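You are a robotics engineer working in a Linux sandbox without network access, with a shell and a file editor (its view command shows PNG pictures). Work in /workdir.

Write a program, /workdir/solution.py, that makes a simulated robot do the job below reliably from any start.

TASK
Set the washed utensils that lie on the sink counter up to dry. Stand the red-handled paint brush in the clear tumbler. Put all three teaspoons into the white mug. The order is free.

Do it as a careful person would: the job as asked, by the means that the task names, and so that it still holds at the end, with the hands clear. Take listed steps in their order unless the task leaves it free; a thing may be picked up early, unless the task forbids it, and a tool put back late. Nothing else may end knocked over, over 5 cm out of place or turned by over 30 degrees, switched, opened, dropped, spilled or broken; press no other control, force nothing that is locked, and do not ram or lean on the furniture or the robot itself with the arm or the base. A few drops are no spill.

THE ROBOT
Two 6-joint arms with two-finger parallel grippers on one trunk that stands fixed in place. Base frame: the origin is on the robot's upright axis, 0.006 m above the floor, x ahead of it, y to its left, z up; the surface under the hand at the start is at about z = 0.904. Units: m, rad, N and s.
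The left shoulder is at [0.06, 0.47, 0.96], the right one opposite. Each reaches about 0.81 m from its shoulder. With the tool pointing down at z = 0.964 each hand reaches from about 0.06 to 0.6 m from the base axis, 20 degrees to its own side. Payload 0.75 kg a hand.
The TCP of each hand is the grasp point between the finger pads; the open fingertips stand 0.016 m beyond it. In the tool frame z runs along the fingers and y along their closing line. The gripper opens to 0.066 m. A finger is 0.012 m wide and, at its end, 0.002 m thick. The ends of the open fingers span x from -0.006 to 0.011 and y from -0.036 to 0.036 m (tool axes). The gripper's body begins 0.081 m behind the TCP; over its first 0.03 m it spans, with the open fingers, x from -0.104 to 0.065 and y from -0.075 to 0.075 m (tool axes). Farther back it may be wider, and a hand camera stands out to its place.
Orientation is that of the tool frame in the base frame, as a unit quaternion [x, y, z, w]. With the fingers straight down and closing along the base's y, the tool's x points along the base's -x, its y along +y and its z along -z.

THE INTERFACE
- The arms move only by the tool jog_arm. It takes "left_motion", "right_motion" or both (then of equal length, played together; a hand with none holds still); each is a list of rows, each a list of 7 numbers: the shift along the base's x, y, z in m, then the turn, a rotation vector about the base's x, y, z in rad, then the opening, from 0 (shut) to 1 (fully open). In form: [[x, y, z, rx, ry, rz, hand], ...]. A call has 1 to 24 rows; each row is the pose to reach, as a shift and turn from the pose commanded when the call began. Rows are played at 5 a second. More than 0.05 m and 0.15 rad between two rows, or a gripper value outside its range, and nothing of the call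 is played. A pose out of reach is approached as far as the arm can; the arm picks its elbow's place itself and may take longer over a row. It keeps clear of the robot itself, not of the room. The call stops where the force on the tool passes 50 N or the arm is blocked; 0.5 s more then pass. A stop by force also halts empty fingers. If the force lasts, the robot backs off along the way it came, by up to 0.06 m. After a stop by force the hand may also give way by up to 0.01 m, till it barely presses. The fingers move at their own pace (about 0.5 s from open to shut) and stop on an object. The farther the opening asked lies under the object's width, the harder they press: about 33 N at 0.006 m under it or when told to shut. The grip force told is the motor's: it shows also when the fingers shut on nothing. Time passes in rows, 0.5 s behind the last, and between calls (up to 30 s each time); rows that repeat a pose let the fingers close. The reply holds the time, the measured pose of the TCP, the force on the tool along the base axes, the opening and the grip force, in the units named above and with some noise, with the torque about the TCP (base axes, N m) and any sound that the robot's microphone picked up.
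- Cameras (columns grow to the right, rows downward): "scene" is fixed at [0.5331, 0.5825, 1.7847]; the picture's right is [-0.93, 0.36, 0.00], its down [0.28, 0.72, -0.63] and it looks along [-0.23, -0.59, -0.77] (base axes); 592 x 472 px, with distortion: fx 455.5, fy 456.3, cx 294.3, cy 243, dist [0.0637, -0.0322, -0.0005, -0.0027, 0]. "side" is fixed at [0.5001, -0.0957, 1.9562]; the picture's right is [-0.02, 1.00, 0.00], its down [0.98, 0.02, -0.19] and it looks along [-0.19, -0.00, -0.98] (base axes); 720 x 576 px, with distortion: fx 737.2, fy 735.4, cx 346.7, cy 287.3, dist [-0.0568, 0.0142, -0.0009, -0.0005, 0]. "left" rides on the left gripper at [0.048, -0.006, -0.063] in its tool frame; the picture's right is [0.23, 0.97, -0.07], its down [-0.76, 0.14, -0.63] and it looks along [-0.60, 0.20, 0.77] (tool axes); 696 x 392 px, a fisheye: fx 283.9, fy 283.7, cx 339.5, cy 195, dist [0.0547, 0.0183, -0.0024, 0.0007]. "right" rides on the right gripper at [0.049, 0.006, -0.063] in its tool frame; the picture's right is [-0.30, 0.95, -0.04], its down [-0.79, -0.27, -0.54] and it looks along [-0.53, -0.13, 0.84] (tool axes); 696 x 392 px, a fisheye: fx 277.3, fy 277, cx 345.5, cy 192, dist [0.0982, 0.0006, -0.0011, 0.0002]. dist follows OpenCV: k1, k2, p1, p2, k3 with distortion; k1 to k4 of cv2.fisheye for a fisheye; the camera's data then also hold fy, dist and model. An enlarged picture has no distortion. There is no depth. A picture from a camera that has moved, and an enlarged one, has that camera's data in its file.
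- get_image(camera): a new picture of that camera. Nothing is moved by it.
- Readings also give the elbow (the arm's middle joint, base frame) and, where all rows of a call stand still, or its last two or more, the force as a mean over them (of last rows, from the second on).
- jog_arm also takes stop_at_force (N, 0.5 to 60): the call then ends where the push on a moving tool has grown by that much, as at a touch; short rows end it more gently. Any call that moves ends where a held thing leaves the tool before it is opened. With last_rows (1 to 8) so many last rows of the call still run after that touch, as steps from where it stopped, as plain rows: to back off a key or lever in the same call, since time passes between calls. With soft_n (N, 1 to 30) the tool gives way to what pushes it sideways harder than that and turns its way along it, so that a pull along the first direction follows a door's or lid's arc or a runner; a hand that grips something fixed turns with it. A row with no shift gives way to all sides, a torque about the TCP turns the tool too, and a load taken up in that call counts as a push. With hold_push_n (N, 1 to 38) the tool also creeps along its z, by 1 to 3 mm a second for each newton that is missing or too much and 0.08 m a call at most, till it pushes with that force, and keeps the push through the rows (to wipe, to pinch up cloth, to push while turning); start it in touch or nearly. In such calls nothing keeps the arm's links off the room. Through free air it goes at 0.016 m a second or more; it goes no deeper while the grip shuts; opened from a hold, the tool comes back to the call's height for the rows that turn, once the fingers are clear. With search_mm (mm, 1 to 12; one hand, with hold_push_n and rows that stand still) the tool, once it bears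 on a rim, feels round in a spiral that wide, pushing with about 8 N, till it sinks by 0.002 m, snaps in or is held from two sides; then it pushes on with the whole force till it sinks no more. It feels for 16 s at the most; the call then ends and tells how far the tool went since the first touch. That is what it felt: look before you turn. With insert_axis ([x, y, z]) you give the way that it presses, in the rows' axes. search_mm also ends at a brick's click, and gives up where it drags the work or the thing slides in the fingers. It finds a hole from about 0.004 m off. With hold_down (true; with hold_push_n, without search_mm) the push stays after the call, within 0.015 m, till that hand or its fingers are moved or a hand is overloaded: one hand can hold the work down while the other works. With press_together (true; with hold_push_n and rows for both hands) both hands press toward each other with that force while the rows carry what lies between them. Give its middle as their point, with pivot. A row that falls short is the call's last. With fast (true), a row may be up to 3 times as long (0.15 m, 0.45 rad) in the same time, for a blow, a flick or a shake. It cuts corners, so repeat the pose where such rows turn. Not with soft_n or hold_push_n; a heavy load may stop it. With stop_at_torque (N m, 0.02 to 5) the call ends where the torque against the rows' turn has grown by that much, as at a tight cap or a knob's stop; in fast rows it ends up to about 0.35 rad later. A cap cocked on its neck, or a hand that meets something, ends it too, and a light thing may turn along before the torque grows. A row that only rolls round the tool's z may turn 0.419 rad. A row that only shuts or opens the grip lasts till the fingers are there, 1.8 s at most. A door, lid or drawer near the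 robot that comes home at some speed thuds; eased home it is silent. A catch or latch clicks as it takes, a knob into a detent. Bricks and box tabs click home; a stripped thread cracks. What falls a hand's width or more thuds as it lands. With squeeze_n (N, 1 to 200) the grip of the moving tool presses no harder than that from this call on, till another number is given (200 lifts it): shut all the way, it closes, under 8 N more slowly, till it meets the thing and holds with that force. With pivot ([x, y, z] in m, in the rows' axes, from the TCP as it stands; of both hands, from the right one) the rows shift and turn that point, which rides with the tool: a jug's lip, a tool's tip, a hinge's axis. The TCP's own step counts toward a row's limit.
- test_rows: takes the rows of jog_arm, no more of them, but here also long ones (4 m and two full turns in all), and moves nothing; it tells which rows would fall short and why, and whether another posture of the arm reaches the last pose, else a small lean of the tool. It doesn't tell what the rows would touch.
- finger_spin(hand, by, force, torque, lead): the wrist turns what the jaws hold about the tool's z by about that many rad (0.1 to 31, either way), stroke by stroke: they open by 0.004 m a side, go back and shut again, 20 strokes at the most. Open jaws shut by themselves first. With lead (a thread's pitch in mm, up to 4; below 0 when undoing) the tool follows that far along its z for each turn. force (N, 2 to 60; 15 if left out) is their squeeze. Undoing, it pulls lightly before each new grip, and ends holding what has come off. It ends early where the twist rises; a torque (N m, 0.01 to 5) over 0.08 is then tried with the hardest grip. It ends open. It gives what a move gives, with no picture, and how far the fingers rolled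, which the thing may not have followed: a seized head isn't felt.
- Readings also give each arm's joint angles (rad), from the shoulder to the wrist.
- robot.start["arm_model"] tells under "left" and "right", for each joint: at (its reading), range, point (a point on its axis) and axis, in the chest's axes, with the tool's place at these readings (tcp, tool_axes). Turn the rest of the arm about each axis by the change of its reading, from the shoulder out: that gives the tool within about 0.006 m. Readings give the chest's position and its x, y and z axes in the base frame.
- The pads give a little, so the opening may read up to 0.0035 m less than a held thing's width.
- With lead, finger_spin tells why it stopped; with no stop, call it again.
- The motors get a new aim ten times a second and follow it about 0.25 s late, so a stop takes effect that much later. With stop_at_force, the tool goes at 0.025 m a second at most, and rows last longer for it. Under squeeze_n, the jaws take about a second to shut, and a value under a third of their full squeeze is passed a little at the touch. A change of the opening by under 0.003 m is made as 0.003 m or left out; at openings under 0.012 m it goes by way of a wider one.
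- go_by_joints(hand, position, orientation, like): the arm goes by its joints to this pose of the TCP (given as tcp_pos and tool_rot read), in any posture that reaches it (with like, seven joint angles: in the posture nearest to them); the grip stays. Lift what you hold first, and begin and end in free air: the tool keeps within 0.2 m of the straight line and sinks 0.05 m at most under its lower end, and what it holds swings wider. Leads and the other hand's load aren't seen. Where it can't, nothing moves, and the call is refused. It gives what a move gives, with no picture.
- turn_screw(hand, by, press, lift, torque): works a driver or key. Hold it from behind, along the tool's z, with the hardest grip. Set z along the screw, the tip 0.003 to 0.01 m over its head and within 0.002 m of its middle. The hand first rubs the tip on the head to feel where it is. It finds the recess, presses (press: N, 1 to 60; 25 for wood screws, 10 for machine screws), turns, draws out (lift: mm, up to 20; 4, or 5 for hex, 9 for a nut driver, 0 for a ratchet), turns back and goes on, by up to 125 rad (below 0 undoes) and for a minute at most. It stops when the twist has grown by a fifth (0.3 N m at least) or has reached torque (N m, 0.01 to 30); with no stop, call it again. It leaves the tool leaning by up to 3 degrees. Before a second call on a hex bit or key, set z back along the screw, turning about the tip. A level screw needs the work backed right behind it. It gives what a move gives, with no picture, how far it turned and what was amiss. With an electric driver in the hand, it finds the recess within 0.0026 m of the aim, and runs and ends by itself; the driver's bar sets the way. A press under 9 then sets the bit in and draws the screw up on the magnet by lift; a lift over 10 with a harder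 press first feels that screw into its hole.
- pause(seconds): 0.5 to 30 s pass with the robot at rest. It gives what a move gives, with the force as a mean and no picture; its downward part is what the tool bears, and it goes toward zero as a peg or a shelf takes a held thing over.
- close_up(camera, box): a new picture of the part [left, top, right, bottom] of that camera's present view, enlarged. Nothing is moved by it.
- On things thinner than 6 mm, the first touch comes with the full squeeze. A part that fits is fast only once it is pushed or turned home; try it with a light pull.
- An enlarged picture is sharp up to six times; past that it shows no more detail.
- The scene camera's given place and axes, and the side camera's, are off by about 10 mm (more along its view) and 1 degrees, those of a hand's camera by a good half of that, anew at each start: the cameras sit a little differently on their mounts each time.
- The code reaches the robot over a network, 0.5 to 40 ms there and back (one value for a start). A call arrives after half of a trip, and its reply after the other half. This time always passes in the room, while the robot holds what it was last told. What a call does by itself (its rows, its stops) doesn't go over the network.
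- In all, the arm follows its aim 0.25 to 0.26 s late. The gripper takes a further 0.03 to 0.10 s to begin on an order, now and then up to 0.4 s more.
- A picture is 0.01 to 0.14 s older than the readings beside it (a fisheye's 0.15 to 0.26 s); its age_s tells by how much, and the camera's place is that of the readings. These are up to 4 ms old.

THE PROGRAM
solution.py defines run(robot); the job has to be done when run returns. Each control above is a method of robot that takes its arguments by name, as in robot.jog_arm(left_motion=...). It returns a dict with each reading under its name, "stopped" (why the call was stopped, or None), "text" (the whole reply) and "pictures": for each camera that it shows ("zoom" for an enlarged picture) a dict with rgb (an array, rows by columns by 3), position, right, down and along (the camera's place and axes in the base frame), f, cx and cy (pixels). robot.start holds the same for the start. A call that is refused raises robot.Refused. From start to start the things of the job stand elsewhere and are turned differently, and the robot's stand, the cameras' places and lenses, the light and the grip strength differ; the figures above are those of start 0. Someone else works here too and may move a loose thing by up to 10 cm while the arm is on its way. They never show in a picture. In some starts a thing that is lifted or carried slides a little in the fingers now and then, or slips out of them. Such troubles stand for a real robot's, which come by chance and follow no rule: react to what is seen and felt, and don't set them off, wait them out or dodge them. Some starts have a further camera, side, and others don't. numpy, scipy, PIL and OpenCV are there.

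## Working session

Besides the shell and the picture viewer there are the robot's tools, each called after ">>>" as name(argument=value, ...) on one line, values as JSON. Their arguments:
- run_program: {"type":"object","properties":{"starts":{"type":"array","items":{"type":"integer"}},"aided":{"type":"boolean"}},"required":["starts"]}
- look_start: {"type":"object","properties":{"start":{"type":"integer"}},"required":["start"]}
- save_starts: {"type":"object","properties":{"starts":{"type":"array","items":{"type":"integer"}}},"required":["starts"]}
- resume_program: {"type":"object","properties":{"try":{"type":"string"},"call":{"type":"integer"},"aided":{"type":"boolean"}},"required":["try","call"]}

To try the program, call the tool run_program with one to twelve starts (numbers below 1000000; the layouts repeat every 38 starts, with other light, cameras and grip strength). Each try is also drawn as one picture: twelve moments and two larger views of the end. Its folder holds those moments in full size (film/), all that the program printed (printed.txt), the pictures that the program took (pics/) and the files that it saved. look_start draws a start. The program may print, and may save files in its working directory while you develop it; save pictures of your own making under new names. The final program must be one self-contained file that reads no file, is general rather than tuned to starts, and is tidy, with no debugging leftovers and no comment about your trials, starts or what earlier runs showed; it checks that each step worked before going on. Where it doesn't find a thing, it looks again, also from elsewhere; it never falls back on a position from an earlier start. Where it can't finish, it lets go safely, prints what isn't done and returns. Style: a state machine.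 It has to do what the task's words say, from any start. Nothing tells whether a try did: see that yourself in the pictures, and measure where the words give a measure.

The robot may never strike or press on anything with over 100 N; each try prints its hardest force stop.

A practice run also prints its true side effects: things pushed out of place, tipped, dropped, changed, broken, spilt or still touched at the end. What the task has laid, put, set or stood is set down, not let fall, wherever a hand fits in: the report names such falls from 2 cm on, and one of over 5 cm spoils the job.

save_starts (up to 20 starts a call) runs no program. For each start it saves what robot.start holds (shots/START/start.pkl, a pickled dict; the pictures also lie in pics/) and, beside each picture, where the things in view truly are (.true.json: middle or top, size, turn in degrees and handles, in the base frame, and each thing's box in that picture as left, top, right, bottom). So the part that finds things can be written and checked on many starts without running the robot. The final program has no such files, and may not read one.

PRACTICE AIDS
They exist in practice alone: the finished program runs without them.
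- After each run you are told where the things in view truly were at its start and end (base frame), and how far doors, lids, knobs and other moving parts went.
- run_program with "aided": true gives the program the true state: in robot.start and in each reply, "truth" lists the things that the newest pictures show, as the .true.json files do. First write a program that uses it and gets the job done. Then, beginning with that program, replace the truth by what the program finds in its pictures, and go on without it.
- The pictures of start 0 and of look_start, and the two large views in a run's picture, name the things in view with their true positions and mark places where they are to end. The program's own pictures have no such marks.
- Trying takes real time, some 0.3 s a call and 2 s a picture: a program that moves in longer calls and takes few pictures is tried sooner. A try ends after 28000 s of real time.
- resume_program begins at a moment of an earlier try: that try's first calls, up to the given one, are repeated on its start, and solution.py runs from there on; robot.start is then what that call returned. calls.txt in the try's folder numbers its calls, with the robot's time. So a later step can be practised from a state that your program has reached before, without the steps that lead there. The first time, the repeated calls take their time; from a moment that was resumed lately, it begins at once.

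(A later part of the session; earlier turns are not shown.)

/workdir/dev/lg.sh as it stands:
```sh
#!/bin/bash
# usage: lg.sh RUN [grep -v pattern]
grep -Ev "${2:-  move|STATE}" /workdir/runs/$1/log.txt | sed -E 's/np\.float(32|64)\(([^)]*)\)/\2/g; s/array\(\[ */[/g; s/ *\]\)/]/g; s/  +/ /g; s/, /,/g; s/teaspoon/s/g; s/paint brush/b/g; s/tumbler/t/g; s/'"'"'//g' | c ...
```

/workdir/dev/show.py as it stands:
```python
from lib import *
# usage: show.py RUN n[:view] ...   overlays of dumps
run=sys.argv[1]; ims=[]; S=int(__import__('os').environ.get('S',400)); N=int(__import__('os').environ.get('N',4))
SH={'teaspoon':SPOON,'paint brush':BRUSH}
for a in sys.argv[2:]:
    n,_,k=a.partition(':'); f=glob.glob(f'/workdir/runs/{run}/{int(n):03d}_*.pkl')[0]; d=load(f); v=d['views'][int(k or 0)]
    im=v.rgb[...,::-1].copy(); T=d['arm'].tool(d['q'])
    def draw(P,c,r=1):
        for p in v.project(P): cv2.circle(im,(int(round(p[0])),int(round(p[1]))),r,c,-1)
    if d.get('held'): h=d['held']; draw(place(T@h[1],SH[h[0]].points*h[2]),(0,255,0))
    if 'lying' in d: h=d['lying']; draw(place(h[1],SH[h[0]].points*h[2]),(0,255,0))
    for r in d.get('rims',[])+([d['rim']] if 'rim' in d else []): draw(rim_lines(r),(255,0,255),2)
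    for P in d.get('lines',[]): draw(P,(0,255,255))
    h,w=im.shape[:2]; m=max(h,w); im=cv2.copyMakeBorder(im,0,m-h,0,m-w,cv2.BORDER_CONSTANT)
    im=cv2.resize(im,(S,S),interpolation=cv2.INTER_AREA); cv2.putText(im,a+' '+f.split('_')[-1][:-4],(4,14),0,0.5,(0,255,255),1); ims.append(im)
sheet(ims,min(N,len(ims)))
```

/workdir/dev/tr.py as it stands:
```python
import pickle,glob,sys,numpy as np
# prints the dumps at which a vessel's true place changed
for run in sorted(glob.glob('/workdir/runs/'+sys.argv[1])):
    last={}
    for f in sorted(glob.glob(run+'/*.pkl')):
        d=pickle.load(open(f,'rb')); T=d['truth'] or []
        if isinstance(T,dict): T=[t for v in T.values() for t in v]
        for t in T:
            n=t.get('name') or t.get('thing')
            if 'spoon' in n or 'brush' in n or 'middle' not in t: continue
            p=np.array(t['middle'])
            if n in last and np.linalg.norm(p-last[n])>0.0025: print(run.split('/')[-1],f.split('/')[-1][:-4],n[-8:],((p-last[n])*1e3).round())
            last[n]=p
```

```bash
cd /workdir/dev && sed -i "s/'middle'/'centre'/g" tr.py && python3 tr.py '01[45]_*'; grep -c NOROUTE ../runs/015_*/log.txt | tr '\n' ' '; W=185 ./lg.sh 015_start4 'STATE' | awk '/held 25/{f=1} f' | grep -v 'rim jar' | sed -n 1,24p
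```

```text
014_start1 002_hover otta pot [  0.   0. -42.]
014_start1 002_hover otta pot [ 0.  0. 84.]
014_start1 003_held otta pot [  0.   0. -84.]
014_start1 003_held otta pot [ 0.  0. 42.]
014_start1 003_held otta pot [ 0.  0. 42.]
014_start1 007_held otta pot [  0.   0. -42.]
014_start1 007_held otta pot [  0.   0. -42.]
014_start1 008_held otta pot [ 0.  0. 84.]
014_start1 008_held otta pot [  0.   0. -42.]
014_start1 008_held otta pot [  0.   0. -42.]
014_start1 009_bottom otta pot [ 0.  0. 84.]
014_start1 009_bottom otta pot [  0.   0. -42.]
014_start1 009_bottom otta pot [  0.   0. -42.]
014_start1 010_survey otta pot [ 0.  0. 84.]
014_start1 010_survey otta pot [  0.   0. -42.]
014_start1 010_survey otta pot [  0.   0. -42.]
014_start1 011_hover otta pot [ 0.  0. 42.]
014_start1 011_hover otta pot [  0.   0. -42.]
014_start1 011_hover otta pot [ 0.  0. 84.]
014_start1 012_held otta pot [  0.   0. -84.]
014_start1 012_held otta pot [ 0.  0. 42.]
014_start1 012_held otta pot [ 0.  0. 42.]
014_start1 016_held otta pot [  0.   0. -42.]
014_start1 016_held otta pot [  0.   0. -42.]
014_start1 017_held otta pot [ 0.  0. 84.]
014_start1 017_held otta pot [  0.   0. -42.]
014_start1 017_held otta pot [  0.   0. -42.]
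014_start1 018_bottom otta pot [ 0.  0. 84.]
014_start1 018_bottom otta pot [  0.   0. -42.]
014_start1 018_bottom otta pot [  0.   0. -42.]
014_start1 019_held otta pot [ 0.  0. 84.]
014_start1 019_held otta pot [  0.   0. -42.]
014_start1 019_held otta pot [  0.   0. -42.]
014_start1 021_held otta pot [ 0.  0. 84.]
014_start1 021_held otta pot [  0.   0. -42.]
014_start1 021_held otta pot [  0.   0. -42.]
014_start1 022_bottom otta pot [ 0.  0. 84.]
014_start1 022_bottom otta pot [  0.   0. -42.]
014_start1 022_bottom otta pot [  0.   0. -42.]
014_start1 024_hover otta pot [ 0.  0. 42.]
014_start1 024_hover otta pot [ 0.  0. 42.]
014_start1 025_held otta pot [  0.   0. -84.]
014_start1 025_held otta pot [ 0.  0. 42.]
014_start1 025_held otta pot [ 0.  0. 42.]
014_start1 030_held otta pot [  0.   0. -42.]
014_start1 030_held otta pot [  0.   0. -42.]
014_start1 031_bottom otta pot [ 0.  0. 84.]
014_start1 031_bottom otta pot [  0.   0. -42.]
014_start1 031_bottom otta pot [  0.   0. -42.]
014_start1 035_held tumbler [12.  1.  0.]
014_start1 035_held ster lid [  8. -17.   0.]
014_start1 035_held canister [  8. -17.   0.]
014_start1 036_bottom tumbler [-5.  0.  0.]
014_start1 036_bottom canister [ 6. -4.  0.]
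014_start1 036_bottom ster lid [ 6. -4.  0.]
014_start1 037_survey otta pot [ 0.  0. 84.]
014_start1 037_survey otta pot [  0.   0. -42.]
014_start1 037_survey otta pot [  0.   0. -42.]
014_start19 001_survey otta pot [  0.   0. -40.]
014_start19 001_survey otta pot [  0.   0. -41.]
014_start19 002_hover otta pot [ 0.  0. 41.]
014_start19 002_hover otta pot [  0.   0. -41.]
014_start19 002_hover otta pot [ 0.  0. 81.]
014_start19 003_held otta pot [  0.   0. -81.]
014_start19 003_held otta pot [ 0.  0. 41.]
014_start19 003_held otta pot [ 0.  0. 40.]
014_start19 005_hover otta pot [  0.   0. -40.]
014_start19 005_hover otta pot [  0.   0. -41.]
014_start19 005_hover otta pot [ 0.  0. 81.]
014_start19 006_held otta pot [  0.   0. -81.]
014_start19 006_held otta pot [ 0.  0. 41.]
014_start19 006_held otta pot [ 0.  0. 40.]
014_start19 007_held otta pot [  0.   0. -81.]
014_start19 007_held otta pot [ 0.  0. 41.]
014_start19 007_held otta pot [ 0.  0. 40.]
014_start19 008_hover otta pot [  0.   0. -40.]
014_start19 008_hover otta pot [  0.   0. -41.]
014_start19 008_hover otta pot [ 0.  0. 81.]
014_start19 009_held otta pot [  0.   0. -81.]
014_start19 009_held otta pot [ 0.  0. 41.]
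014_start19 009_held otta pot [ 0.  0. 40.]
014_start19 010_held otta pot [  0.   0. -40.]
014_start19 010_held otta pot [  0.   0. -41.]
014_start19 011_held otta pot [ 0.  0. 81.]
014_start19 011_held otta pot [  0.   0. -40.]
014_start19 011_held otta pot [  0.   0. -41.]
014_start19 012_bottom otta pot [ 0.  0. 41.]
014_start19 012_bottom otta pot [ 0.  0. 40.]
014_start19 012_bottom otta pot [  0.   0. -81.]
014_start19 014_hover otta pot [ 0.  0. 41.]
014_start19 014_hover otta pot [  0.   0. -41.]
014_start19 014_hover otta pot [ 0.  0. 81.]
014_start19 015_held otta pot [  0.   0. -81.]
014_start19 015_held otta pot [ 0.  0. 41.]
014_start19 015_held otta pot [ 0.  0. 40.]
014_start19 016_held otta pot [  0.   0. -81.]
014_start19 016_held otta pot [ 0.  0. 41.]
014_start19 016_held otta pot [ 0.  0. 40.]
014_start19 017_hover otta pot [  0.   0. -40.]
014_start19 017_hover otta pot [  0.   0. -41.]
014_start19 017_hover otta pot [ 0.  0. 81.]
014_start19 018_held otta pot [  0.   0. -81.]
014_start19 018_held otta pot [ 0.  0. 41.]
014_start19 018_held otta pot [ 0.  0. 40.]
014_start19 019_held otta pot [  0.   0. -40.]
014_start19 019_held otta pot [  0.   0. -41.]
014_start19 020_bottom otta pot [ 0.  0. 81.]
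014_start19 020_bottom otta pot [  0.   0. -40.]
014_start19 020_bottom otta pot [  0.   0. -41.]
014_start19 021_survey otta pot [ 0.  0. 81.]
014_start19 022_hover otta pot [  0.   0. -40.]
014_start19 022_hover otta pot [  0.   0. -41.]
014_start19 022_hover otta pot [ 0.  0. 81.]
014_start19 023_held otta pot [  0.   0. -81.]
014_start19 023_held otta pot [ 0.  0. 41.]
014_start19 023_held otta pot [ 0.  0. 40.]
014_start19 024_held otta pot [  0.   0. -81.]
014_start19 024_held otta pot [ 0.  0. 41.]
014_start19 024_held otta pot [ 0.  0. 40.]
014_start19 025_hover otta pot [  0.   0. -40.]
014_start19 025_hover otta pot [  0.   0. -41.]
014_start19 025_hover otta pot [ 0.  0. 81.]
014_start19 026_held otta pot [  0.   0. -81.]
014_start19 026_held otta pot [ 0.  0. 41.]
014_start19 026_held otta pot [ 0.  0. 40.]
014_start19 027_held otta pot [  0.   0. -40.]
014_start19 027_held otta pot [  0.   0. -41.]
014_start19 028_bottom otta pot [ 0.  0. 81.]
014_start19 028_bottom otta pot [  0.   0. -40.]
014_start19 028_bottom otta pot [  0.   0. -41.]
014_start30 001_survey otta pot [  0.   0. -41.]
014_start30 001_survey otta pot [  0.   0. -42.]
014_start30 002_hover otta pot [ 0.  0. 42.]
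014_start30 002_hover otta pot [  0.   0. -42.]
014_start30 002_hover otta pot [ 0.  0. 83.]
014_start30 003_held otta pot [  0.   0. -83.]
014_start30 003_held otta pot [ 0.  0. 42.]
014_start30 003_held otta pot [ 0.  0. 41.]
014_start30 004_held otta pot [  0.   0. -41.]
014_start30 004_held otta pot [  0.   0. -42.]
014_start30 005_bottom otta pot [ 0.  0. 83.]
014_start30 005_bottom otta pot [  0.   0. -41.]
014_start30 005_bottom otta pot [  0.   0. -42.]
014_start30 007_hover otta pot [ 0.  0. 42.]
014_start30 007_hover otta pot [ 0.  0. 41.]
014_start30 008_survey otta pot [  0.   0. -41.]
014_start30 009_hover otta pot [  0.   0. -42.]
014_start30 009_hover otta pot [ 0.  0. 83.]
014_start30 010_held otta pot [  0.   0. -83.]
014_start30 010_held otta pot [ 0.  0. 42.]
014_start30 010_held otta pot [ 0.  0. 41.]
014_start30 011_held otta pot [  0.   0. -41.]
014_start30 011_held otta pot [  0.   0. -42.]
014_start30 012_bottom otta pot [ 0.  0. 83.]
014_start30 012_bottom otta pot [  0.   0. -41.]
014_start30 012_bottom otta pot [  0.   0. -42.]
014_start30 013_survey otta pot [ 0.  0. 83.]
014_start30 013_survey otta pot [  0.   0. -41.]
014_start30 013_survey otta pot [  0.   0. -42.]
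014_start30 014_hover otta pot [ 0.  0. 42.]
014_start30 014_hover otta pot [ 0.  0. 41.]
014_start30 015_held otta pot [  0.   0. -83.]
014_start30 015_held otta pot [ 0.  0. 42.]
014_start30 015_held otta pot [ 0.  0. 41.]
014_start30 016_held otta pot [  0.   0. -41.]
014_start30 016_held otta pot [  0.   0. -42.]
014_start30 017_bottom otta pot [ 0.  0. 83.]
014_start30 017_bottom otta pot [  0.   0. -41.]
014_start30 017_bottom otta pot [  0.   0. -42.]
014_start30 018_survey otta pot [ 0.  0. 83.]
014_start30 018_survey otta pot [  0.   0. -41.]
014_start30 018_survey otta pot [  0.   0. -42.]
014_start30 019_hover otta pot [ 0.  0. 42.]
014_start30 019_hover otta pot [  0.   0. -42.]
014_start30 019_hover otta pot [ 0.  0. 83.]
014_start30 020_held otta pot [  0.   0. -83.]
014_start30 020_held otta pot [ 0.  0. 42.]
014_start30 020_held otta pot [ 0.  0. 41.]
014_start30 024_survey tumbler [ 2. -3.  0.]
014_start30 024_survey otta pot [  0.   0. -41.]
014_start30 024_survey otta pot [  0.   0. -42.]
014_start35 001_survey otta pot [  0.   0. -43.]
014_start35 001_survey otta pot [  0.   0. -43.]
014_start35 004_held otta pot [ 0.  0. 86.]
014_start35 004_held otta pot [  0.   0. -43.]
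014_start35 004_held otta pot [  0.   0. -43.]
014_start35 005_held otta pot [ 0.  0. 86.]
014_start35 005_held otta pot [  0.   0. -43.]
014_start35 005_held otta pot [  0.   0. -43.]
014_start35 006_bottom otta pot [ 0.  0. 86.]
014_start35 006_bottom otta pot [  0.   0. -43.]
014_start35 006_bottom otta pot [  0.   0. -43.]
014_start35 007_survey otta pot [ 0.  0. 86.]
014_start35 007_survey otta pot [  0.   0. -43.]
014_start35 007_survey otta pot [  0.   0. -43.]
014_start35 010_held otta pot [ 0.  0. 86.]
014_start35 010_held otta pot [  0.   0. -43.]
014_start35 010_held otta pot [  0.   0. -43.]
014_start35 011_bottom otta pot [ 0.  0. 86.]
014_start35 011_bottom otta pot [  0.   0. -43.]
014_start35 011_bottom otta pot [  0.   0. -43.]
014_start35 013_hover otta pot [ 0.  0. 43.]
014_start35 013_hover otta pot [  0.   0. -43.]
014_start35 013_hover otta pot [ 0.  0. 86.]
014_start35 014_held otta pot [  0.   0. -43.]
014_start35 014_held otta pot [  0.   0. -43.]
014_start35 014_held otta pot [ 0.  0. 86.]
014_start35 016_hover otta pot [  0.   0. -43.]
014_start35 016_hover otta pot [  0.   0. -43.]
014_start35 016_hover otta pot [ 0.  0. 86.]
014_start35 017_held otta pot [  0.   0. -86.]
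014_start35 017_held otta pot [ 0.  0. 43.]
014_start35 017_held otta pot [ 0.  0. 43.]
014_start35 018_held otta pot [  0.   0. -43.]
014_start35 018_held otta pot [  0.   0. -43.]
014_start35 019_held otta pot [ 0.  0. 86.]
014_start35 019_held otta pot [  0.   0. -43.]
014_start35 019_held otta pot [  0.   0. -43.]
014_start35 020_held otta pot [ 0.  0. 86.]
014_start35 020_held otta pot [  0.   0. -43.]
014_start35 020_held otta pot [  0.   0. -43.]
014_start35 021_held otta pot [ 0.  0. 86.]
014_start35 021_held otta pot [  0.   0. -43.]
014_start35 021_held otta pot [  0.   0. -43.]
014_start35 022_bottom otta pot [ 0.  0. 86.]
014_start35 022_bottom otta pot [  0.   0. -43.]
014_start35 022_bottom otta pot [  0.   0. -43.]
014_start35 023_survey otta pot [ 0.  0. 86.]
014_start35 024_hover otta pot [  0.   0. -43.]
014_start35 024_hover otta pot [  0.   0. -43.]
014_start35 024_hover otta pot [ 0.  0. 86.]
014_start35 025_held otta pot [  0.   0. -86.]
014_start35 025_held otta pot [ 0.  0. 43.]
014_start35 025_held otta pot [ 0.  0. 43.]
014_start35 026_noroute otta pot [  0.   0. -86.]
014_start35 026_noroute otta pot [ 0.  0. 43.]
014_start35 026_noroute otta pot [ 0.  0. 43.]
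014_start35 027_noroute otta pot [  0.   0. -86.]
014_start35 027_noroute otta pot [ 0.  0. 43.]
014_start35 027_noroute otta pot [ 0.  0. 43.]
014_start35 028_held otta pot [  0.   0. -86.]
014_start35 028_held otta pot [ 0.  0. 43.]
014_start35 028_held otta pot [ 0.  0. 43.]
014_start35 034_survey otta pot [  0.   0. -43.]
014_start35 034_survey otta pot [  0.   0. -43.]
014_start35 041_held otta pot [ 0.  0. 86.]
014_start35 041_held otta pot [  0.   0. -43.]
014_start35 042_held otta pot [ 0.  0. 43.]
014_start35 042_held otta pot [  0.   0. -43.]
014_start35 043_bottom otta pot [ 0.  0. 43.]
014_start35 043_bottom otta pot [  0.   0. -43.]
014_start35 043_bottom otta pot [  0.   0. -43.]
014_start7 004_held otta pot [  0.   0. -42.]
014_start7 004_held otta pot [  0.   0. -42.]
014_start7 005_bottom otta pot [ 0.  0. 42.]
014_start7 005_bottom otta pot [ 0.  0. 42.]
014_start7 005_bottom otta pot [  0.   0. -84.]
014_start7 007_hover otta pot [ 0.  0. 42.]
014_start7 007_hover otta pot [  0.   0. -42.]
014_start7 007_hover otta pot [ 0.  0. 84.]
014_start7 008_held otta pot [  0.   0. -84.]
014_start7 008_held otta pot [ 0.  0. 42.]
014_start7 008_held otta pot [ 0.  0. 42.]
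014_start7 009_held otta pot [  0.   0. -42.]
014_start7 009_held otta pot [  0.   0. -42.]
014_start7 010_bottom otta pot [ 0.  0. 84.]
014_start7 010_bottom otta pot [  0.   0. -42.]
014_start7 010_bottom otta pot [  0.   0. -42.]
014_start7 012_hover otta pot [ 0.  0. 42.]
014_start7 012_hover otta pot [  0.   0. -42.]
014_start7 012_hover otta pot [ 0.  0. 84.]
014_start7 013_held otta pot [  0.   0. -84.]
014_start7 013_held otta pot [ 0.  0. 42.]
014_start7 013_held otta pot [ 0.  0. 42.]
014_start7 017_held otta pot [  0.   0. -42.]
014_start7 017_held otta pot [  0.   0. -42.]
014_start7 018_bottom otta pot [ 0.  0. 84.]
014_start7 018_bottom otta pot [  0.   0. -42.]
014_start7 018_bottom otta pot [  0.   0. -42.]
014_start7 020_hover otta pot [ 0.  0. 42.]
014_start7 020_hover otta pot [  0.   0. -42.]
014_start7 020_hover otta pot [ 0.  0. 84.]
014_start7 021_held otta pot [  0.   0. -84.]
014_start7 021_held otta pot [ 0.  0. 42.]
014_start7 021_held otta pot [ 0.  0. 42.]
014_start8 002_hover otta pot [  0.   0. -43.]
014_start8 002_hover otta pot [ 0.  0. 85.]
014_start8 003_held otta pot [  0.   0. -85.]
014_start8 003_held otta pot [ 0.  0. 43.]
014_start8 003_held otta pot [ 0.  0. 42.]
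014_start8 004_held otta pot [  0.   0. -85.]
014_start8 004_held otta pot [ 0.  0. 43.]
014_start8 004_held otta pot [ 0.  0. 42.]
014_start8 005_hover otta pot [  0.   0. -42.]
014_start8 005_hover otta pot [  0.   0. -43.]
014_start8 005_hover otta pot [ 0.  0. 85.]
014_start8 006_held otta pot [  0.   0. -85.]
014_start8 006_held otta pot [ 0.  0. 43.]
014_start8 006_held otta pot [ 0.  0. 42.]
014_start8 009_survey otta pot [  0.   0. -42.]
014_start8 009_survey otta pot [  0.   0. -43.]
014_start8 010_hover otta pot [ 0.  0. 43.]
014_start8 010_hover otta pot [  0.   0. -43.]
014_start8 010_hover otta pot [ 0.  0. 85.]
014_start8 011_held otta pot [  0.   0. -85.]
014_start8 011_held otta pot [ 0.  0. 43.]
014_start8 011_held otta pot [ 0.  0. 42.]
014_start8 013_bottom pped mug [-1.  4.  0.]
014_start8 015_hover otta pot [  0.   0. -42.]
014_start8 015_hover otta pot [  0.   0. -43.]
014_start8 015_hover otta pot [ 0.  0. 85.]
014_start8 016_held otta pot [  0.   0. -85.]
014_start8 016_held otta pot [ 0.  0. 43.]
014_start8 016_held otta pot [ 0.  0. 42.]
014_start8 017_held otta pot [  0.   0. -85.]
014_start8 017_held otta pot [ 0.  0. 43.]
014_start8 017_held otta pot [ 0.  0. 42.]
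014_start8 018_held otta pot [  0.   0. -85.]
014_start8 018_held otta pot [ 0.  0. 43.]
014_start8 018_held otta pot [ 0.  0. 42.]
014_start8 019_hover otta pot [  0.   0. -85.]
014_start8 019_hover otta pot [ 0.  0. 43.]
014_start8 019_hover otta pot [ 0.  0. 42.]
014_start8 020_held otta pot [  0.   0. -85.]
014_start8 020_held otta pot [ 0.  0. 43.]
014_start8 020_held otta pot [ 0.  0. 42.]
014_start8 026_held otta pot [  0.   0. -42.]
< truncated lines 328-605 >
...om otta pot [ 0.  0. 81.]
015_start14 030_bottom otta pot [  0.   0. -41.]
015_start14 030_bottom otta pot [  0.   0. -40.]
015_start14 031_survey otta pot [ 0.  0. 81.]
015_start14 031_survey otta pot [  0.   0. -41.]
015_start14 031_survey otta pot [  0.   0. -40.]
015_start15 001_survey otta pot [  0.   0. -42.]
015_start15 001_survey otta pot [  0.   0. -43.]
015_start15 002_hover otta pot [ 0.  0. 43.]
015_start15 002_hover otta pot [  0.   0. -43.]
015_start15 002_hover otta pot [ 0.  0. 85.]
015_start15 003_held otta pot [  0.   0. -85.]
015_start15 003_held otta pot [ 0.  0. 43.]
015_start15 003_held otta pot [ 0.  0. 42.]
015_start15 007_held otta pot [  0.   0. -42.]
015_start15 008_bottom otta pot [ 0.  0. 42.]
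015_start15 010_hover otta pot [  0.   0. -42.]
015_start15 010_hover otta pot [  0.   0. -43.]
015_start15 010_hover otta pot [ 0.  0. 85.]
015_start15 011_held otta pot [  0.   0. -85.]
015_start15 011_held otta pot [ 0.  0. 43.]
015_start15 011_held otta pot [ 0.  0. 42.]
015_start15 012_held otta pot [  0.   0. -85.]
015_start15 012_held otta pot [ 0.  0. 43.]
015_start15 012_held otta pot [ 0.  0. 42.]
015_start15 013_hover otta pot [  0.   0. -42.]
015_start15 013_hover otta pot [  0.   0. -43.]
015_start15 013_hover otta pot [ 0.  0. 85.]
015_start15 014_held otta pot [  0.   0. -85.]
015_start15 014_held otta pot [ 0.  0. 43.]
015_start15 014_held otta pot [ 0.  0. 42.]
015_start15 015_held otta pot [  0.   0. -42.]
015_start15 016_bottom otta pot [ 0.  0. 42.]
015_start15 016_bottom otta pot [  0.   0. -42.]
015_start15 018_hover otta pot [  0.   0. -43.]
015_start15 018_hover otta pot [ 0.  0. 85.]
015_start15 019_held otta pot [  0.   0. -85.]
015_start15 019_held otta pot [ 0.  0. 43.]
015_start15 019_held otta pot [ 0.  0. 42.]
015_start15 020_held otta pot [  0.   0. -85.]
015_start15 020_held otta pot [ 0.  0. 43.]
015_start15 020_held otta pot [ 0.  0. 42.]
015_start15 021_hover otta pot [  0.   0. -42.]
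015_start15 021_hover otta pot [  0.   0. -43.]
015_start15 021_hover otta pot [ 0.  0. 85.]
015_start15 022_held otta pot [  0.   0. -85.]
015_start15 022_held otta pot [ 0.  0. 43.]
015_start15 022_held otta pot [ 0.  0. 42.]
015_start15 023_held otta pot [  0.   0. -42.]
015_start15 024_bottom otta pot [ 0.  0. 42.]
015_start15 024_bottom otta pot [  0.   0. -42.]
015_start15 025_survey otta pot [ 0.  0. 42.]
015_start15 028_held otta pot [  0.   0. -42.]
015_start15 028_held otta pot [  0.   0. -43.]
015_start15 029_bottom otta pot [ 0.  0. 85.]
015_start15 029_bottom otta pot [  0.   0. -42.]
015_start15 029_bottom otta pot [  0.   0. -43.]
015_start15 030_survey tumbler [-4. -3.  0.]
015_start4 002_hover otta pot [  0.   0. -42.]
015_start4 002_hover otta pot [ 0.  0. 84.]
015_start4 003_held otta pot [  0.   0. -84.]
015_start4 003_held otta pot [ 0.  0. 42.]
015_start4 003_held otta pot [ 0.  0. 42.]
015_start4 007_held otta pot [  0.   0. -42.]
015_start4 007_held otta pot [  0.   0. -42.]
015_start4 008_bottom otta pot [ 0.  0. 42.]
015_start4 008_bottom otta pot [ 0.  0. 42.]
015_start4 008_bottom otta pot [  0.   0. -84.]
015_start4 009_survey otta pot [ 0.  0. 84.]
015_start4 009_survey otta pot [  0.   0. -42.]
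015_start4 010_hover otta pot [  0.   0. -42.]
015_start4 010_hover otta pot [ 0.  0. 84.]
015_start4 011_held otta pot [  0.   0. -84.]
015_start4 011_held otta pot [ 0.  0. 42.]
015_start4 011_held otta pot [ 0.  0. 42.]
015_start4 014_hover otta pot [  0.   0. -42.]
015_start4 014_hover otta pot [  0.   0. -42.]
015_start4 014_hover otta pot [ 0.  0. 84.]
015_start4 015_held otta pot [  0.   0. -84.]
015_start4 015_held otta pot [ 0.  0. 42.]
015_start4 015_held otta pot [ 0.  0. 42.]
015_start4 017_hover tumbler [ 2. 15.  0.]
015_start4 021_held otta pot [  0.   0. -42.]
015_start4 021_held otta pot [  0.   0. -42.]
015_start4 022_bottom otta pot [ 0.  0. 84.]
015_start4 022_bottom otta pot [  0.   0. -42.]
015_start4 022_bottom otta pot [  0.   0. -42.]
015_start4 026_held otta pot [ 0.  0. 84.]
015_start4 028_bottom otta pot [  0.   0. -42.]
015_start4 028_bottom otta pot [  0.   0. -42.]
015_start4 029_survey tumbler [38. 36.  0.]
015_start4 030_survey otta pot [ 0.  0. 84.]
015_start4 031_survey l teacup [   3. -168.    0.]
015_start4 032_survey otta pot [  0.   0. -42.]
015_start5 008_hover otta pot [  0.   0. -43.]
015_start5 008_hover otta pot [ 0.  0. 86.]
015_start5 009_held otta pot [  0.   0. -86.]
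015_start5 009_held otta pot [ 0.  0. 43.]
015_start5 009_held otta pot [ 0.  0. 43.]
015_start5 013_held otta pot [  0.   0. -43.]
015_start5 013_held otta pot [  0.   0. -43.]
015_start5 014_bottom otta pot [ 0.  0. 86.]
015_start5 014_bottom otta pot [  0.   0. -43.]
015_start5 014_bottom otta pot [  0.   0. -43.]
015_start5 018_held otta pot [ 0.  0. 86.]
015_start5 018_held otta pot [  0.   0. -43.]
015_start5 018_held otta pot [  0.   0. -43.]
015_start5 019_bottom otta pot [ 0.  0. 86.]
015_start5 019_bottom otta pot [  0.   0. -43.]
015_start5 019_bottom otta pot [  0.   0. -43.]
015_start5 021_hover otta pot [ 0.  0. 43.]
015_start5 021_hover otta pot [ 0.  0. 43.]
015_start5 022_held otta pot [  0.   0. -86.]
015_start5 022_held otta pot [ 0.  0. 43.]
015_start5 022_held otta pot [ 0.  0. 43.]
015_start5 023_held otta pot [  0.   0. -43.]
015_start5 023_held otta pot [  0.   0. -43.]
015_start5 024_bottom otta pot [ 0.  0. 86.]
015_start5 024_bottom otta pot [  0.   0. -43.]
015_start5 024_bottom otta pot [  0.   0. -43.]
015_start5 026_hover otta pot [ 0.  0. 43.]
015_start5 026_hover otta pot [  0.   0. -43.]
015_start5 026_hover otta pot [ 0.  0. 86.]
015_start5 027_held otta pot [  0.   0. -86.]
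015_start5 027_held otta pot [ 0.  0. 43.]
015_start5 027_held otta pot [ 0.  0. 43.]
015_start5 031_survey otta pot [  0.   0. -43.]
015_start5 031_survey otta pot [  0.   0. -43.]
015_start5 034_held otta pot [ 0.  0. 86.]
015_start5 034_held l teacup [   3. -168.    0.]
015_start5 035_held l teacup [ -3. 168.   0.]
015_start5 035_held otta pot [  0.   0. -43.]
015_start5 036_bottom otta pot [ 0.  0. 43.]
015_start5 036_bottom otta pot [  0.   0. -43.]
015_start5 036_bottom otta pot [  0.   0. -43.]
015_start6 002_hover otta pot [  0.   0. -42.]
015_start6 002_hover otta pot [  0.   0. -42.]
015_start6 002_hover otta pot [ 0.  0. 84.]
015_start6 003_held otta pot [  0.   0. -84.]
015_start6 003_held otta pot [ 0.  0. 42.]
015_start6 003_held otta pot [ 0.  0. 42.]
015_start6 004_held otta pot [  0.   0. -84.]
015_start6 004_held otta pot [ 0.  0. 42.]
015_start6 004_held otta pot [ 0.  0. 42.]
015_start6 005_hover otta pot [  0.   0. -42.]
015_start6 005_hover otta pot [  0.   0. -42.]
015_start6 005_hover otta pot [ 0.  0. 84.]
015_start6 006_held otta pot [  0.   0. -84.]
015_start6 006_held otta pot [ 0.  0. 42.]
015_start6 006_held otta pot [ 0.  0. 42.]
015_start6 007_held otta pot [  0.   0. -42.]
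015_start6 008_bottom otta pot [ 0.  0. 42.]
015_start6 008_bottom otta pot [  0.   0. -42.]
015_start6 008_bottom otta pot [  0.   0. -42.]
015_start6 009_survey otta pot [ 0.  0. 84.]
015_start6 009_survey otta pot [  0.   0. -42.]
015_start6 009_survey otta pot [  0.   0. -42.]
015_start6 010_hover otta pot [ 0.  0. 42.]
015_start6 010_hover otta pot [  0.   0. -42.]
015_start6 010_hover otta pot [ 0.  0. 84.]
015_start6 011_held otta pot [  0.   0. -84.]
015_start6 011_held otta pot [ 0.  0. 42.]
015_start6 011_held otta pot [ 0.  0. 42.]
015_start6 012_held otta pot [  0.   0. -84.]
015_start6 012_held otta pot [ 0.  0. 42.]
015_start6 012_held otta pot [ 0.  0. 42.]
015_start6 013_hover otta pot [  0.   0. -42.]
015_start6 013_hover otta pot [  0.   0. -42.]
015_start6 013_hover otta pot [ 0.  0. 84.]
015_start6 014_held otta pot [  0.   0. -84.]
015_start6 014_held otta pot [ 0.  0. 42.]
015_start6 014_held otta pot [ 0.  0. 42.]
015_start6 015_held otta pot [  0.   0. -42.]
015_start6 016_bottom otta pot [ 0.  0. 42.]
015_start6 016_bottom otta pot [  0.   0. -42.]
015_start6 016_bottom otta pot [  0.   0. -42.]
015_start6 017_survey otta pot [ 0.  0. 84.]
015_start6 017_survey otta pot [  0.   0. -42.]
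015_start6 017_survey otta pot [  0.   0. -42.]
015_start6 018_hover otta pot [ 0.  0. 42.]
015_start6 018_hover otta pot [  0.   0. -42.]
015_start6 018_hover otta pot [ 0.  0. 84.]
015_start6 019_held otta pot [  0.   0. -84.]
015_start6 019_held otta pot [ 0.  0. 42.]
015_start6 019_held otta pot [ 0.  0. 42.]
015_start6 020_held otta pot [  0.   0. -84.]
015_start6 020_held otta pot [ 0.  0. 42.]
015_start6 020_held otta pot [ 0.  0. 42.]
015_start6 021_hover otta pot [  0.   0. -42.]
015_start6 021_hover otta pot [  0.   0. -42.]
015_start6 021_hover otta pot [ 0.  0. 84.]
015_start6 022_held otta pot [  0.   0. -84.]
015_start6 022_held otta pot [ 0.  0. 42.]
015_start6 022_held otta pot [ 0.  0. 42.]
015_start6 023_held otta pot [  0.   0. -42.]
015_start6 024_bottom otta pot [ 0.  0. 42.]
015_start6 024_bottom otta pot [  0.   0. -42.]
015_start6 024_bottom otta pot [  0.   0. -42.]
015_start6 025_survey otta pot [ 0.  0. 84.]
015_start6 025_survey otta pot [  0.   0. -42.]
015_start6 025_survey otta pot [  0.   0. -42.]
015_start6 028_held otta pot [ 0.  0. 84.]
015_start6 028_held otta pot [  0.   0. -42.]
015_start6 028_held otta pot [  0.   0. -42.]
015_start6 029_bottom otta pot [ 0.  0. 84.]
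015_start6 029_bottom otta pot [  0.   0. -42.]
015_start6 029_bottom otta pot [  0.   0. -42.]
015_start6 030_survey tumbler [5. 4. 0.]
015_start6 030_survey otta pot [ 0.  0. 84.]
015_start6 030_survey otta pot [  0.   0. -42.]
015_start6 030_survey otta pot [  0.   0. -42.]
015_start9 001_survey otta pot [  0.   0. -42.]
015_start9 002_hover otta pot [  0.   0. -42.]
015_start9 002_hover otta pot [ 0.  0. 84.]
015_start9 003_held otta pot [  0.   0. -84.]
015_start9 003_held otta pot [ 0.  0. 42.]
015_start9 003_held otta pot [ 0.  0. 42.]
015_start9 004_held otta pot [  0.   0. -84.]
015_start9 004_held otta pot [ 0.  0. 42.]
015_start9 004_held otta pot [ 0.  0. 42.]
015_start9 005_hover otta pot [  0.   0. -42.]
015_start9 005_hover otta pot [  0.   0. -42.]
015_start9 005_hover otta pot [ 0.  0. 84.]
015_start9 006_held otta pot [  0.   0. -84.]
015_start9 006_held otta pot [ 0.  0. 42.]
015_start9 007_held otta pot [ 0.  0. 42.]
015_start9 007_held otta pot [  0.   0. -42.]
015_start9 007_held otta pot [  0.   0. -42.]
015_start9 008_bottom otta pot [ 0.  0. 84.]
015_start9 008_bottom otta pot [  0.   0. -42.]
015_start9 008_bottom otta pot [  0.   0. -42.]
015_start9 009_survey otta pot [ 0.  0. 84.]
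015_start9 009_survey otta pot [  0.   0. -42.]
015_start9 009_survey otta pot [  0.   0. -42.]
015_start9 010_hover otta pot [ 0.  0. 42.]
015_start9 010_hover otta pot [  0.   0. -42.]
015_start9 010_hover otta pot [ 0.  0. 84.]
015_start9 011_held otta pot [  0.   0. -84.]
015_start9 011_held otta pot [ 0.  0. 42.]
015_start9 011_held otta pot [ 0.  0. 42.]
015_start9 012_held otta pot [  0.   0. -42.]
015_start9 012_held otta pot [  0.   0. -42.]
015_start9 013_held otta pot [ 0.  0. 84.]
015_start9 013_held otta pot [  0.   0. -42.]
015_start9 013_held otta pot [  0.   0. -42.]
015_start9 014_bottom otta pot [ 0.  0. 84.]
015_start9 014_bottom otta pot [  0.   0. -42.]
015_start9 014_bottom otta pot [  0.   0. -42.]
015_start9 016_hover otta pot [ 0.  0. 42.]
015_start9 016_hover otta pot [ 0.  0. 42.]
015_start9 017_held otta pot [  0.   0. -84.]
015_start9 017_held otta pot [ 0.  0. 42.]
015_start9 017_held otta pot [ 0.  0. 42.]
015_start9 018_held otta pot [  0.   0. -84.]
015_start9 018_held otta pot [ 0.  0. 42.]
015_start9 018_held otta pot [ 0.  0. 42.]
015_start9 019_held otta pot [  0.   0. -84.]
015_start9 019_held otta pot [ 0.  0. 42.]
015_start9 019_held otta pot [ 0.  0. 42.]
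015_start9 020_survey otta pot [  0.   0. -42.]
015_start9 021_hover otta pot [  0.   0. -42.]
015_start9 021_hover otta pot [ 0.  0. 84.]
015_start9 022_held otta pot [  0.   0. -84.]
015_start9 022_held otta pot [ 0.  0. 42.]
015_start9 022_held otta pot [ 0.  0. 42.]
015_start9 023_held otta pot [  0.   0. -42.]
015_start9 023_held otta pot [  0.   0. -42.]
015_start9 024_held otta pot [ 0.  0. 84.]
015_start9 024_held otta pot [  0.   0. -42.]
015_start9 024_held otta pot [  0.   0. -42.]
015_start9 025_bottom otta pot [ 0.  0. 84.]
015_start9 025_bottom otta pot [  0.   0. -42.]
015_start9 025_bottom otta pot [  0.   0. -42.]
015_start9 029_held otta pot [ 0.  0. 84.]
015_start9 029_held otta pot [  0.   0. -42.]
015_start9 029_held otta pot [  0.   0. -42.]
015_start9 030_bottom otta pot [ 0.  0. 84.]
015_start9 030_bottom otta pot [  0.   0. -42.]
015_start9 030_bottom otta pot [  0.   0. -42.]
015_start9 031_survey otta pot [ 0.  0. 84.]
015_start9 031_survey otta pot [  0.   0. -42.]
015_start9 031_survey otta pot [  0.   0. -42.]
../runs/015_start10/log.txt:0 ../runs/015_start11/log.txt:0 ../runs/015_start12/log.txt:0 ../runs/015_start13/log.txt:0 ../runs/015_start14/log.txt:0 ../runs/015_start15/log.txt:0 ../runs/015_start4/log.txt:0 ../runs/015_start5/log.txt:0 ../runs/015_start6/log.txt:0 ../runs/015_start9/log.txt:0  1204 held 25 0.61 open 49.3 tip [-2. -1. 13.] roll -1
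 1205 carry (0.0,[0.374,0.271,0.887])
 1223 move 259 t 417.1 to [ 0.469 -0.174 0.239] err [ 1.7 -1.7 7.3] dq [-15 -9 -2 35 -15 -34] s -1.0 F [14.0,10.4,7.9]
 1227 held 26 0.52 open 49.3 tip [ 4. 2. -11.] roll 1
 1227 rim t scene 0.85 1.00 [ 0. -2.]
 1227 rim t side 0.81 0.71 [-0. 3.]
 1227 carry (0.0,[0.374,0.271,0.887])
 1230 move 263 t 418.7 to [ 0.471 -0.173 0.24 ] err [-0.5 0.5 0. ] dq [-1 0 -1 8 3 -6] s -1.0 F [13.1,10.7,6.6]
 1234 held 27 0.55 open 49.3 tip [-1. 1. -0.] roll 1
 1234 rim t scene 0.79 1.00 [ 0. -2.]
 1234 rim t side 0.62 0.76 [-0. 1.]
 1237 move 267 t 420.4 to [ 0.469 -0.174 0.217] err [ 0.3 -0.7 -0.3] dq [ -7 -1 2 22 -2 -24] s -1.0 F [14.3,10.3,6.0]
 1242 move 268 t 422.3 to [ 0.466 -0.177 0.17 ] err [-1.1 -0.3 1.9] dq [ 2 -7 6 -5 -7 8] s -0.5 F [10.9,6.2,4.1]
 1249 move 269 t 424.9 to [ 0.464 -0.178 0.147] err [-1.9 1.5 1. ] dq [ 5 -2 -2 -3 7 2] s 1.0 F [0.7,1.3,6.9]
 1252 bottom 28 0.0493 [-2. 1. 1.]
 1252 rim t right 0.54 0.39 [ 2. -1.]
 1252 rim t scene 0.71 0.86 [ 0. -0.]
 1252 rim t side 0.63 0.65 [-0. -0.]
 1262 move 274 t 429.6 to [ 0.425 -0.205 0.206] err [ 0.2 -2. -2.4] dq [-4 1 1 -1 8 -1] s -1.0 F [1.5,1.7,-8.4]
 1278 move 279 t 435.7 to [ 0.499 -0.102 0.186] err [-0.4 1. -4.6] dq [ 9 18 -25 -28 31 28] s 1.0 F [-16.9,-12.1,-9.9]
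 1291 move 281 t 440.2 to [ 0.357 -0.317 0.247] err [2.7 1.6 3.3] dq [-11 -5 -4 20 -19 -14] s -1.0 F [11.1,6.2,6.7]
 1298 move 283 t 443.0 to [ 0.284 -0.297 0.238] err [-0.5 -1.2 1.3] dq [ 6 -20 17 -10 -23 3] s -1.0 F [10.2,7.0,10.6]
 1305 move 285 t 445.7 to [ 0.388 -0.018 0.218] err [ -1.9 1.5 -13.1] dq [ 9 -1 38 -11 -18 9] s 1.0 F [-7.1,-7.8,-2.7]
 1312 move 287 t 448.7 to [ 0.466 -0.238 0.228] err [1.4 2. 1.1] dq [ 6 22 -36 -11 26 -3] s -1.0 F [16.4,11.9,8.8]
```

```bash
cd /workdir/dev && sed -i "s/if 'spoon' in n or/if 'pot' in n or 'teacup' in n or 'spoon' in n or/" tr.py && python3 tr.py '015_*' | head -20; for s in 5 10 14; do echo == $s; W=130 ./lg.sh 015_start$s '  move|rim |spoons|plans|STATE (CH|AP|GR|CA|AI|IN|SU|SE)' | grep -B3 -A3 RECOVER | cut -c5- | head -32; done
```

```text
015_start10 019_bottom pped mug [-2. -3.  0.]
015_start12 016_held ard sign [7. 1. 0.]
015_start14 021_bottom pped mug [-10.  14.   0.]
015_start15 030_survey tumbler [-4. -3.  0.]
015_start4 017_hover tumbler [ 2. 15.  0.]
015_start4 029_survey tumbler [38. 36.  0.]
015_start6 030_survey tumbler [5. 4. 0.]
== 5
 held 5 0.64 open 6.0 tip [-1. 4. -1.] roll -13
 carry (1.7,[-0.031,-0.294,-0.955])
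 CALL 67 jog_arm stopped in row 7 (right hand): the held thing left the tool; the commanded pose is now the measured one []
 STATE RECOVER 67
 held 6 0.33 open 0.0 tip [-11. 17. 18.] roll -36
 again 0.1240783
 survey 7 [(b,[0.545,-0.118]),(s,[0.402,-0.127]),(s,[0.467,-0.138]),(s,[0.353,-0.16])] [] [(jar,[0.61 ,0.012]),(mug,[0.407,0.0

4 hover 29 0.82 [-0.4 4.2]
5 shut 47.5 20.5 tip 0.5 off [-0.4 -2. -0.8]
9 CALL 299 jog_arm stopped in row 7 (right hand): the held thing left the tool; the commanded pose is now the measured one []
9 STATE RECOVER 299
4 held 30 0.59 open 0.0 tip [-13. 3. 62.] roll -0
9 survey 31 [(b,[0.362,-0.121])] [s,s,s] [(jar,[0.61 ,0.012]),(mug,[0.407,0.018]),(t,[0.512,-0.281])]
3 hover 32 0.77 [0.6 1.2]
== 10
 hover 5 0.64 [-0.4 1.5]
 shut 6.3 24.5 tip -0.3 off [0.6 0.3 0.7]
 CALL 63 jog_arm stopped in row 7 (right hand): the held thing left the tool; the commanded pose is now the measured one []
 STATE RECOVER 63
 held 6 0.62 open 0.0 tip [-11. 23. 32.] roll -74
 again 0.5705053
 survey 7 [(b,[0.3 ,-0.208]),(s,[0.545,-0.208]),(s,[0.369,-0.188]),(s,[0.447,-0.23])] [] [(mug,[0.455,-0.023]),(jar,[0.566,0.0
 carry (0.9,[0.146,-0.031,-0.989])
 held 8 0.25 open 0.0 tip [ 29. -36. -76.] roll -0
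 again 0.14534509
 STATE RECOVER 94
 survey 9 [(b,[0.3 ,-0.209]),(s,[0.545,-0.208]),(s,[0.369,-0.188]),(s,[0.447,-0.23])] [] [(jar,[0.565,0.023]),(mug,[0.456,-0.0
 hover 10 0.71 [-1.3 1.3]
 shut 5.9 20.6 tip -0.1 off [0.5 1. 0.4]
== 14
 carry (0.5,[-0.148,0.256,-0.955])
 held 20 0.73 open 6.4 tip [-1. 1. 1.] roll 4
 bottom 21 0.0064 [ 0. -1. 1.]
 STATE RECOVER 197
 held 22 0.75 open 6.4 tip [ -1. 1. -23.] roll 5
0 survey 23 [(b,[0.385,-0.153])] [s,s] [(jar,[0.666,0.001]),(t,[0.499,-0.043]),(mug,[0.424,-0.305])]
1 carry (3.9,[-0.148,0.256,-0.955])
```

```bash
cd /workdir/dev && S=360 N=4 python3 show.py 015_start14 20:0 20:1 21:0 21:1 && cp /tmp/a.jpg /tmp/b.jpg && S=360 N=4 python3 show.py 015_start12 15:0 15:1 16:0 16:1 && python3 -c "
import cv2,numpy as np
cv2.imwrite('/tmp/a.jpg',np.vstack([cv2.imread('/tmp/b.jpg'),cv2.imread('/tmp/a.jpg')]))"; W=150 ./lg.sh 015_start12 'rim |STATE' | grep -B3 -A7 'hover 15'
```

```text
 632 survey 14 [(b,[0.35 ,-0.215]),(s,[0.554,-0.205])] [s,s] [(jar,[0.649,-0.025]),(mug,[0.476,-0.354]),(t,[0.502,0.036])]
 637 plans [(5.2,-12/-0/-7,-12/30/0),(7.2,-22/-0/-14,None)]
 678 move 146 t 269.4 to [ 0.544 -0.218 0.076] err [-1.3 -0.9 1.4] dq [ 8 -17 27 -22 -18 18] s 1.0 F [-15.1,-9.5,-3.8]
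 681 hover 15 0.74 [-0.1 0.2]
 686 move 150 t 271.2 to [ 0.547 -0.218 0.046] err [0.9 1.1 1.2] dq [ 3 -1 -1 -5 -5 1] s 1.0 F [-0.6,0.9,4.3]
 690 move 151 t 272.5 to [ 0.549 -0.219 0.03 ] err [ 0.4 -0.4 1. ] dq [-4 -4 5 8 -6 -8] s 1.0 F [3.8,2.8,5.7]
 695 move 152 t 274.0 to [ 0.551 -0.219 0.018] err [ 1.2 -0.9 0.3] dq [-2 0 -1 -2 -2 1] s 1.0 F [3.7,1.7,7.0]
 707 shut 5.5 25.1 tip 0.1 off [-0.6 0.7 -0.1]
 713 move 156 t 280.2 to [ 0.546 -0.218 0.051] err [-0.7 -2.4 -9.1] dq [-2 12 8 -3 1 -4] s -1.0 F [0.3,-0.4,-9.6]
 716 held 16 0.72 open 5.5 tip [-0. -1. -3.] roll 10
 726 move 160 t 283.0 to [ 0.412 -0.138 0.051] err [-0. 2.7 6.9] dq [ 3 -2 -20 1 15 1] s -1.0 F [15.9,16.3,2.9]
```

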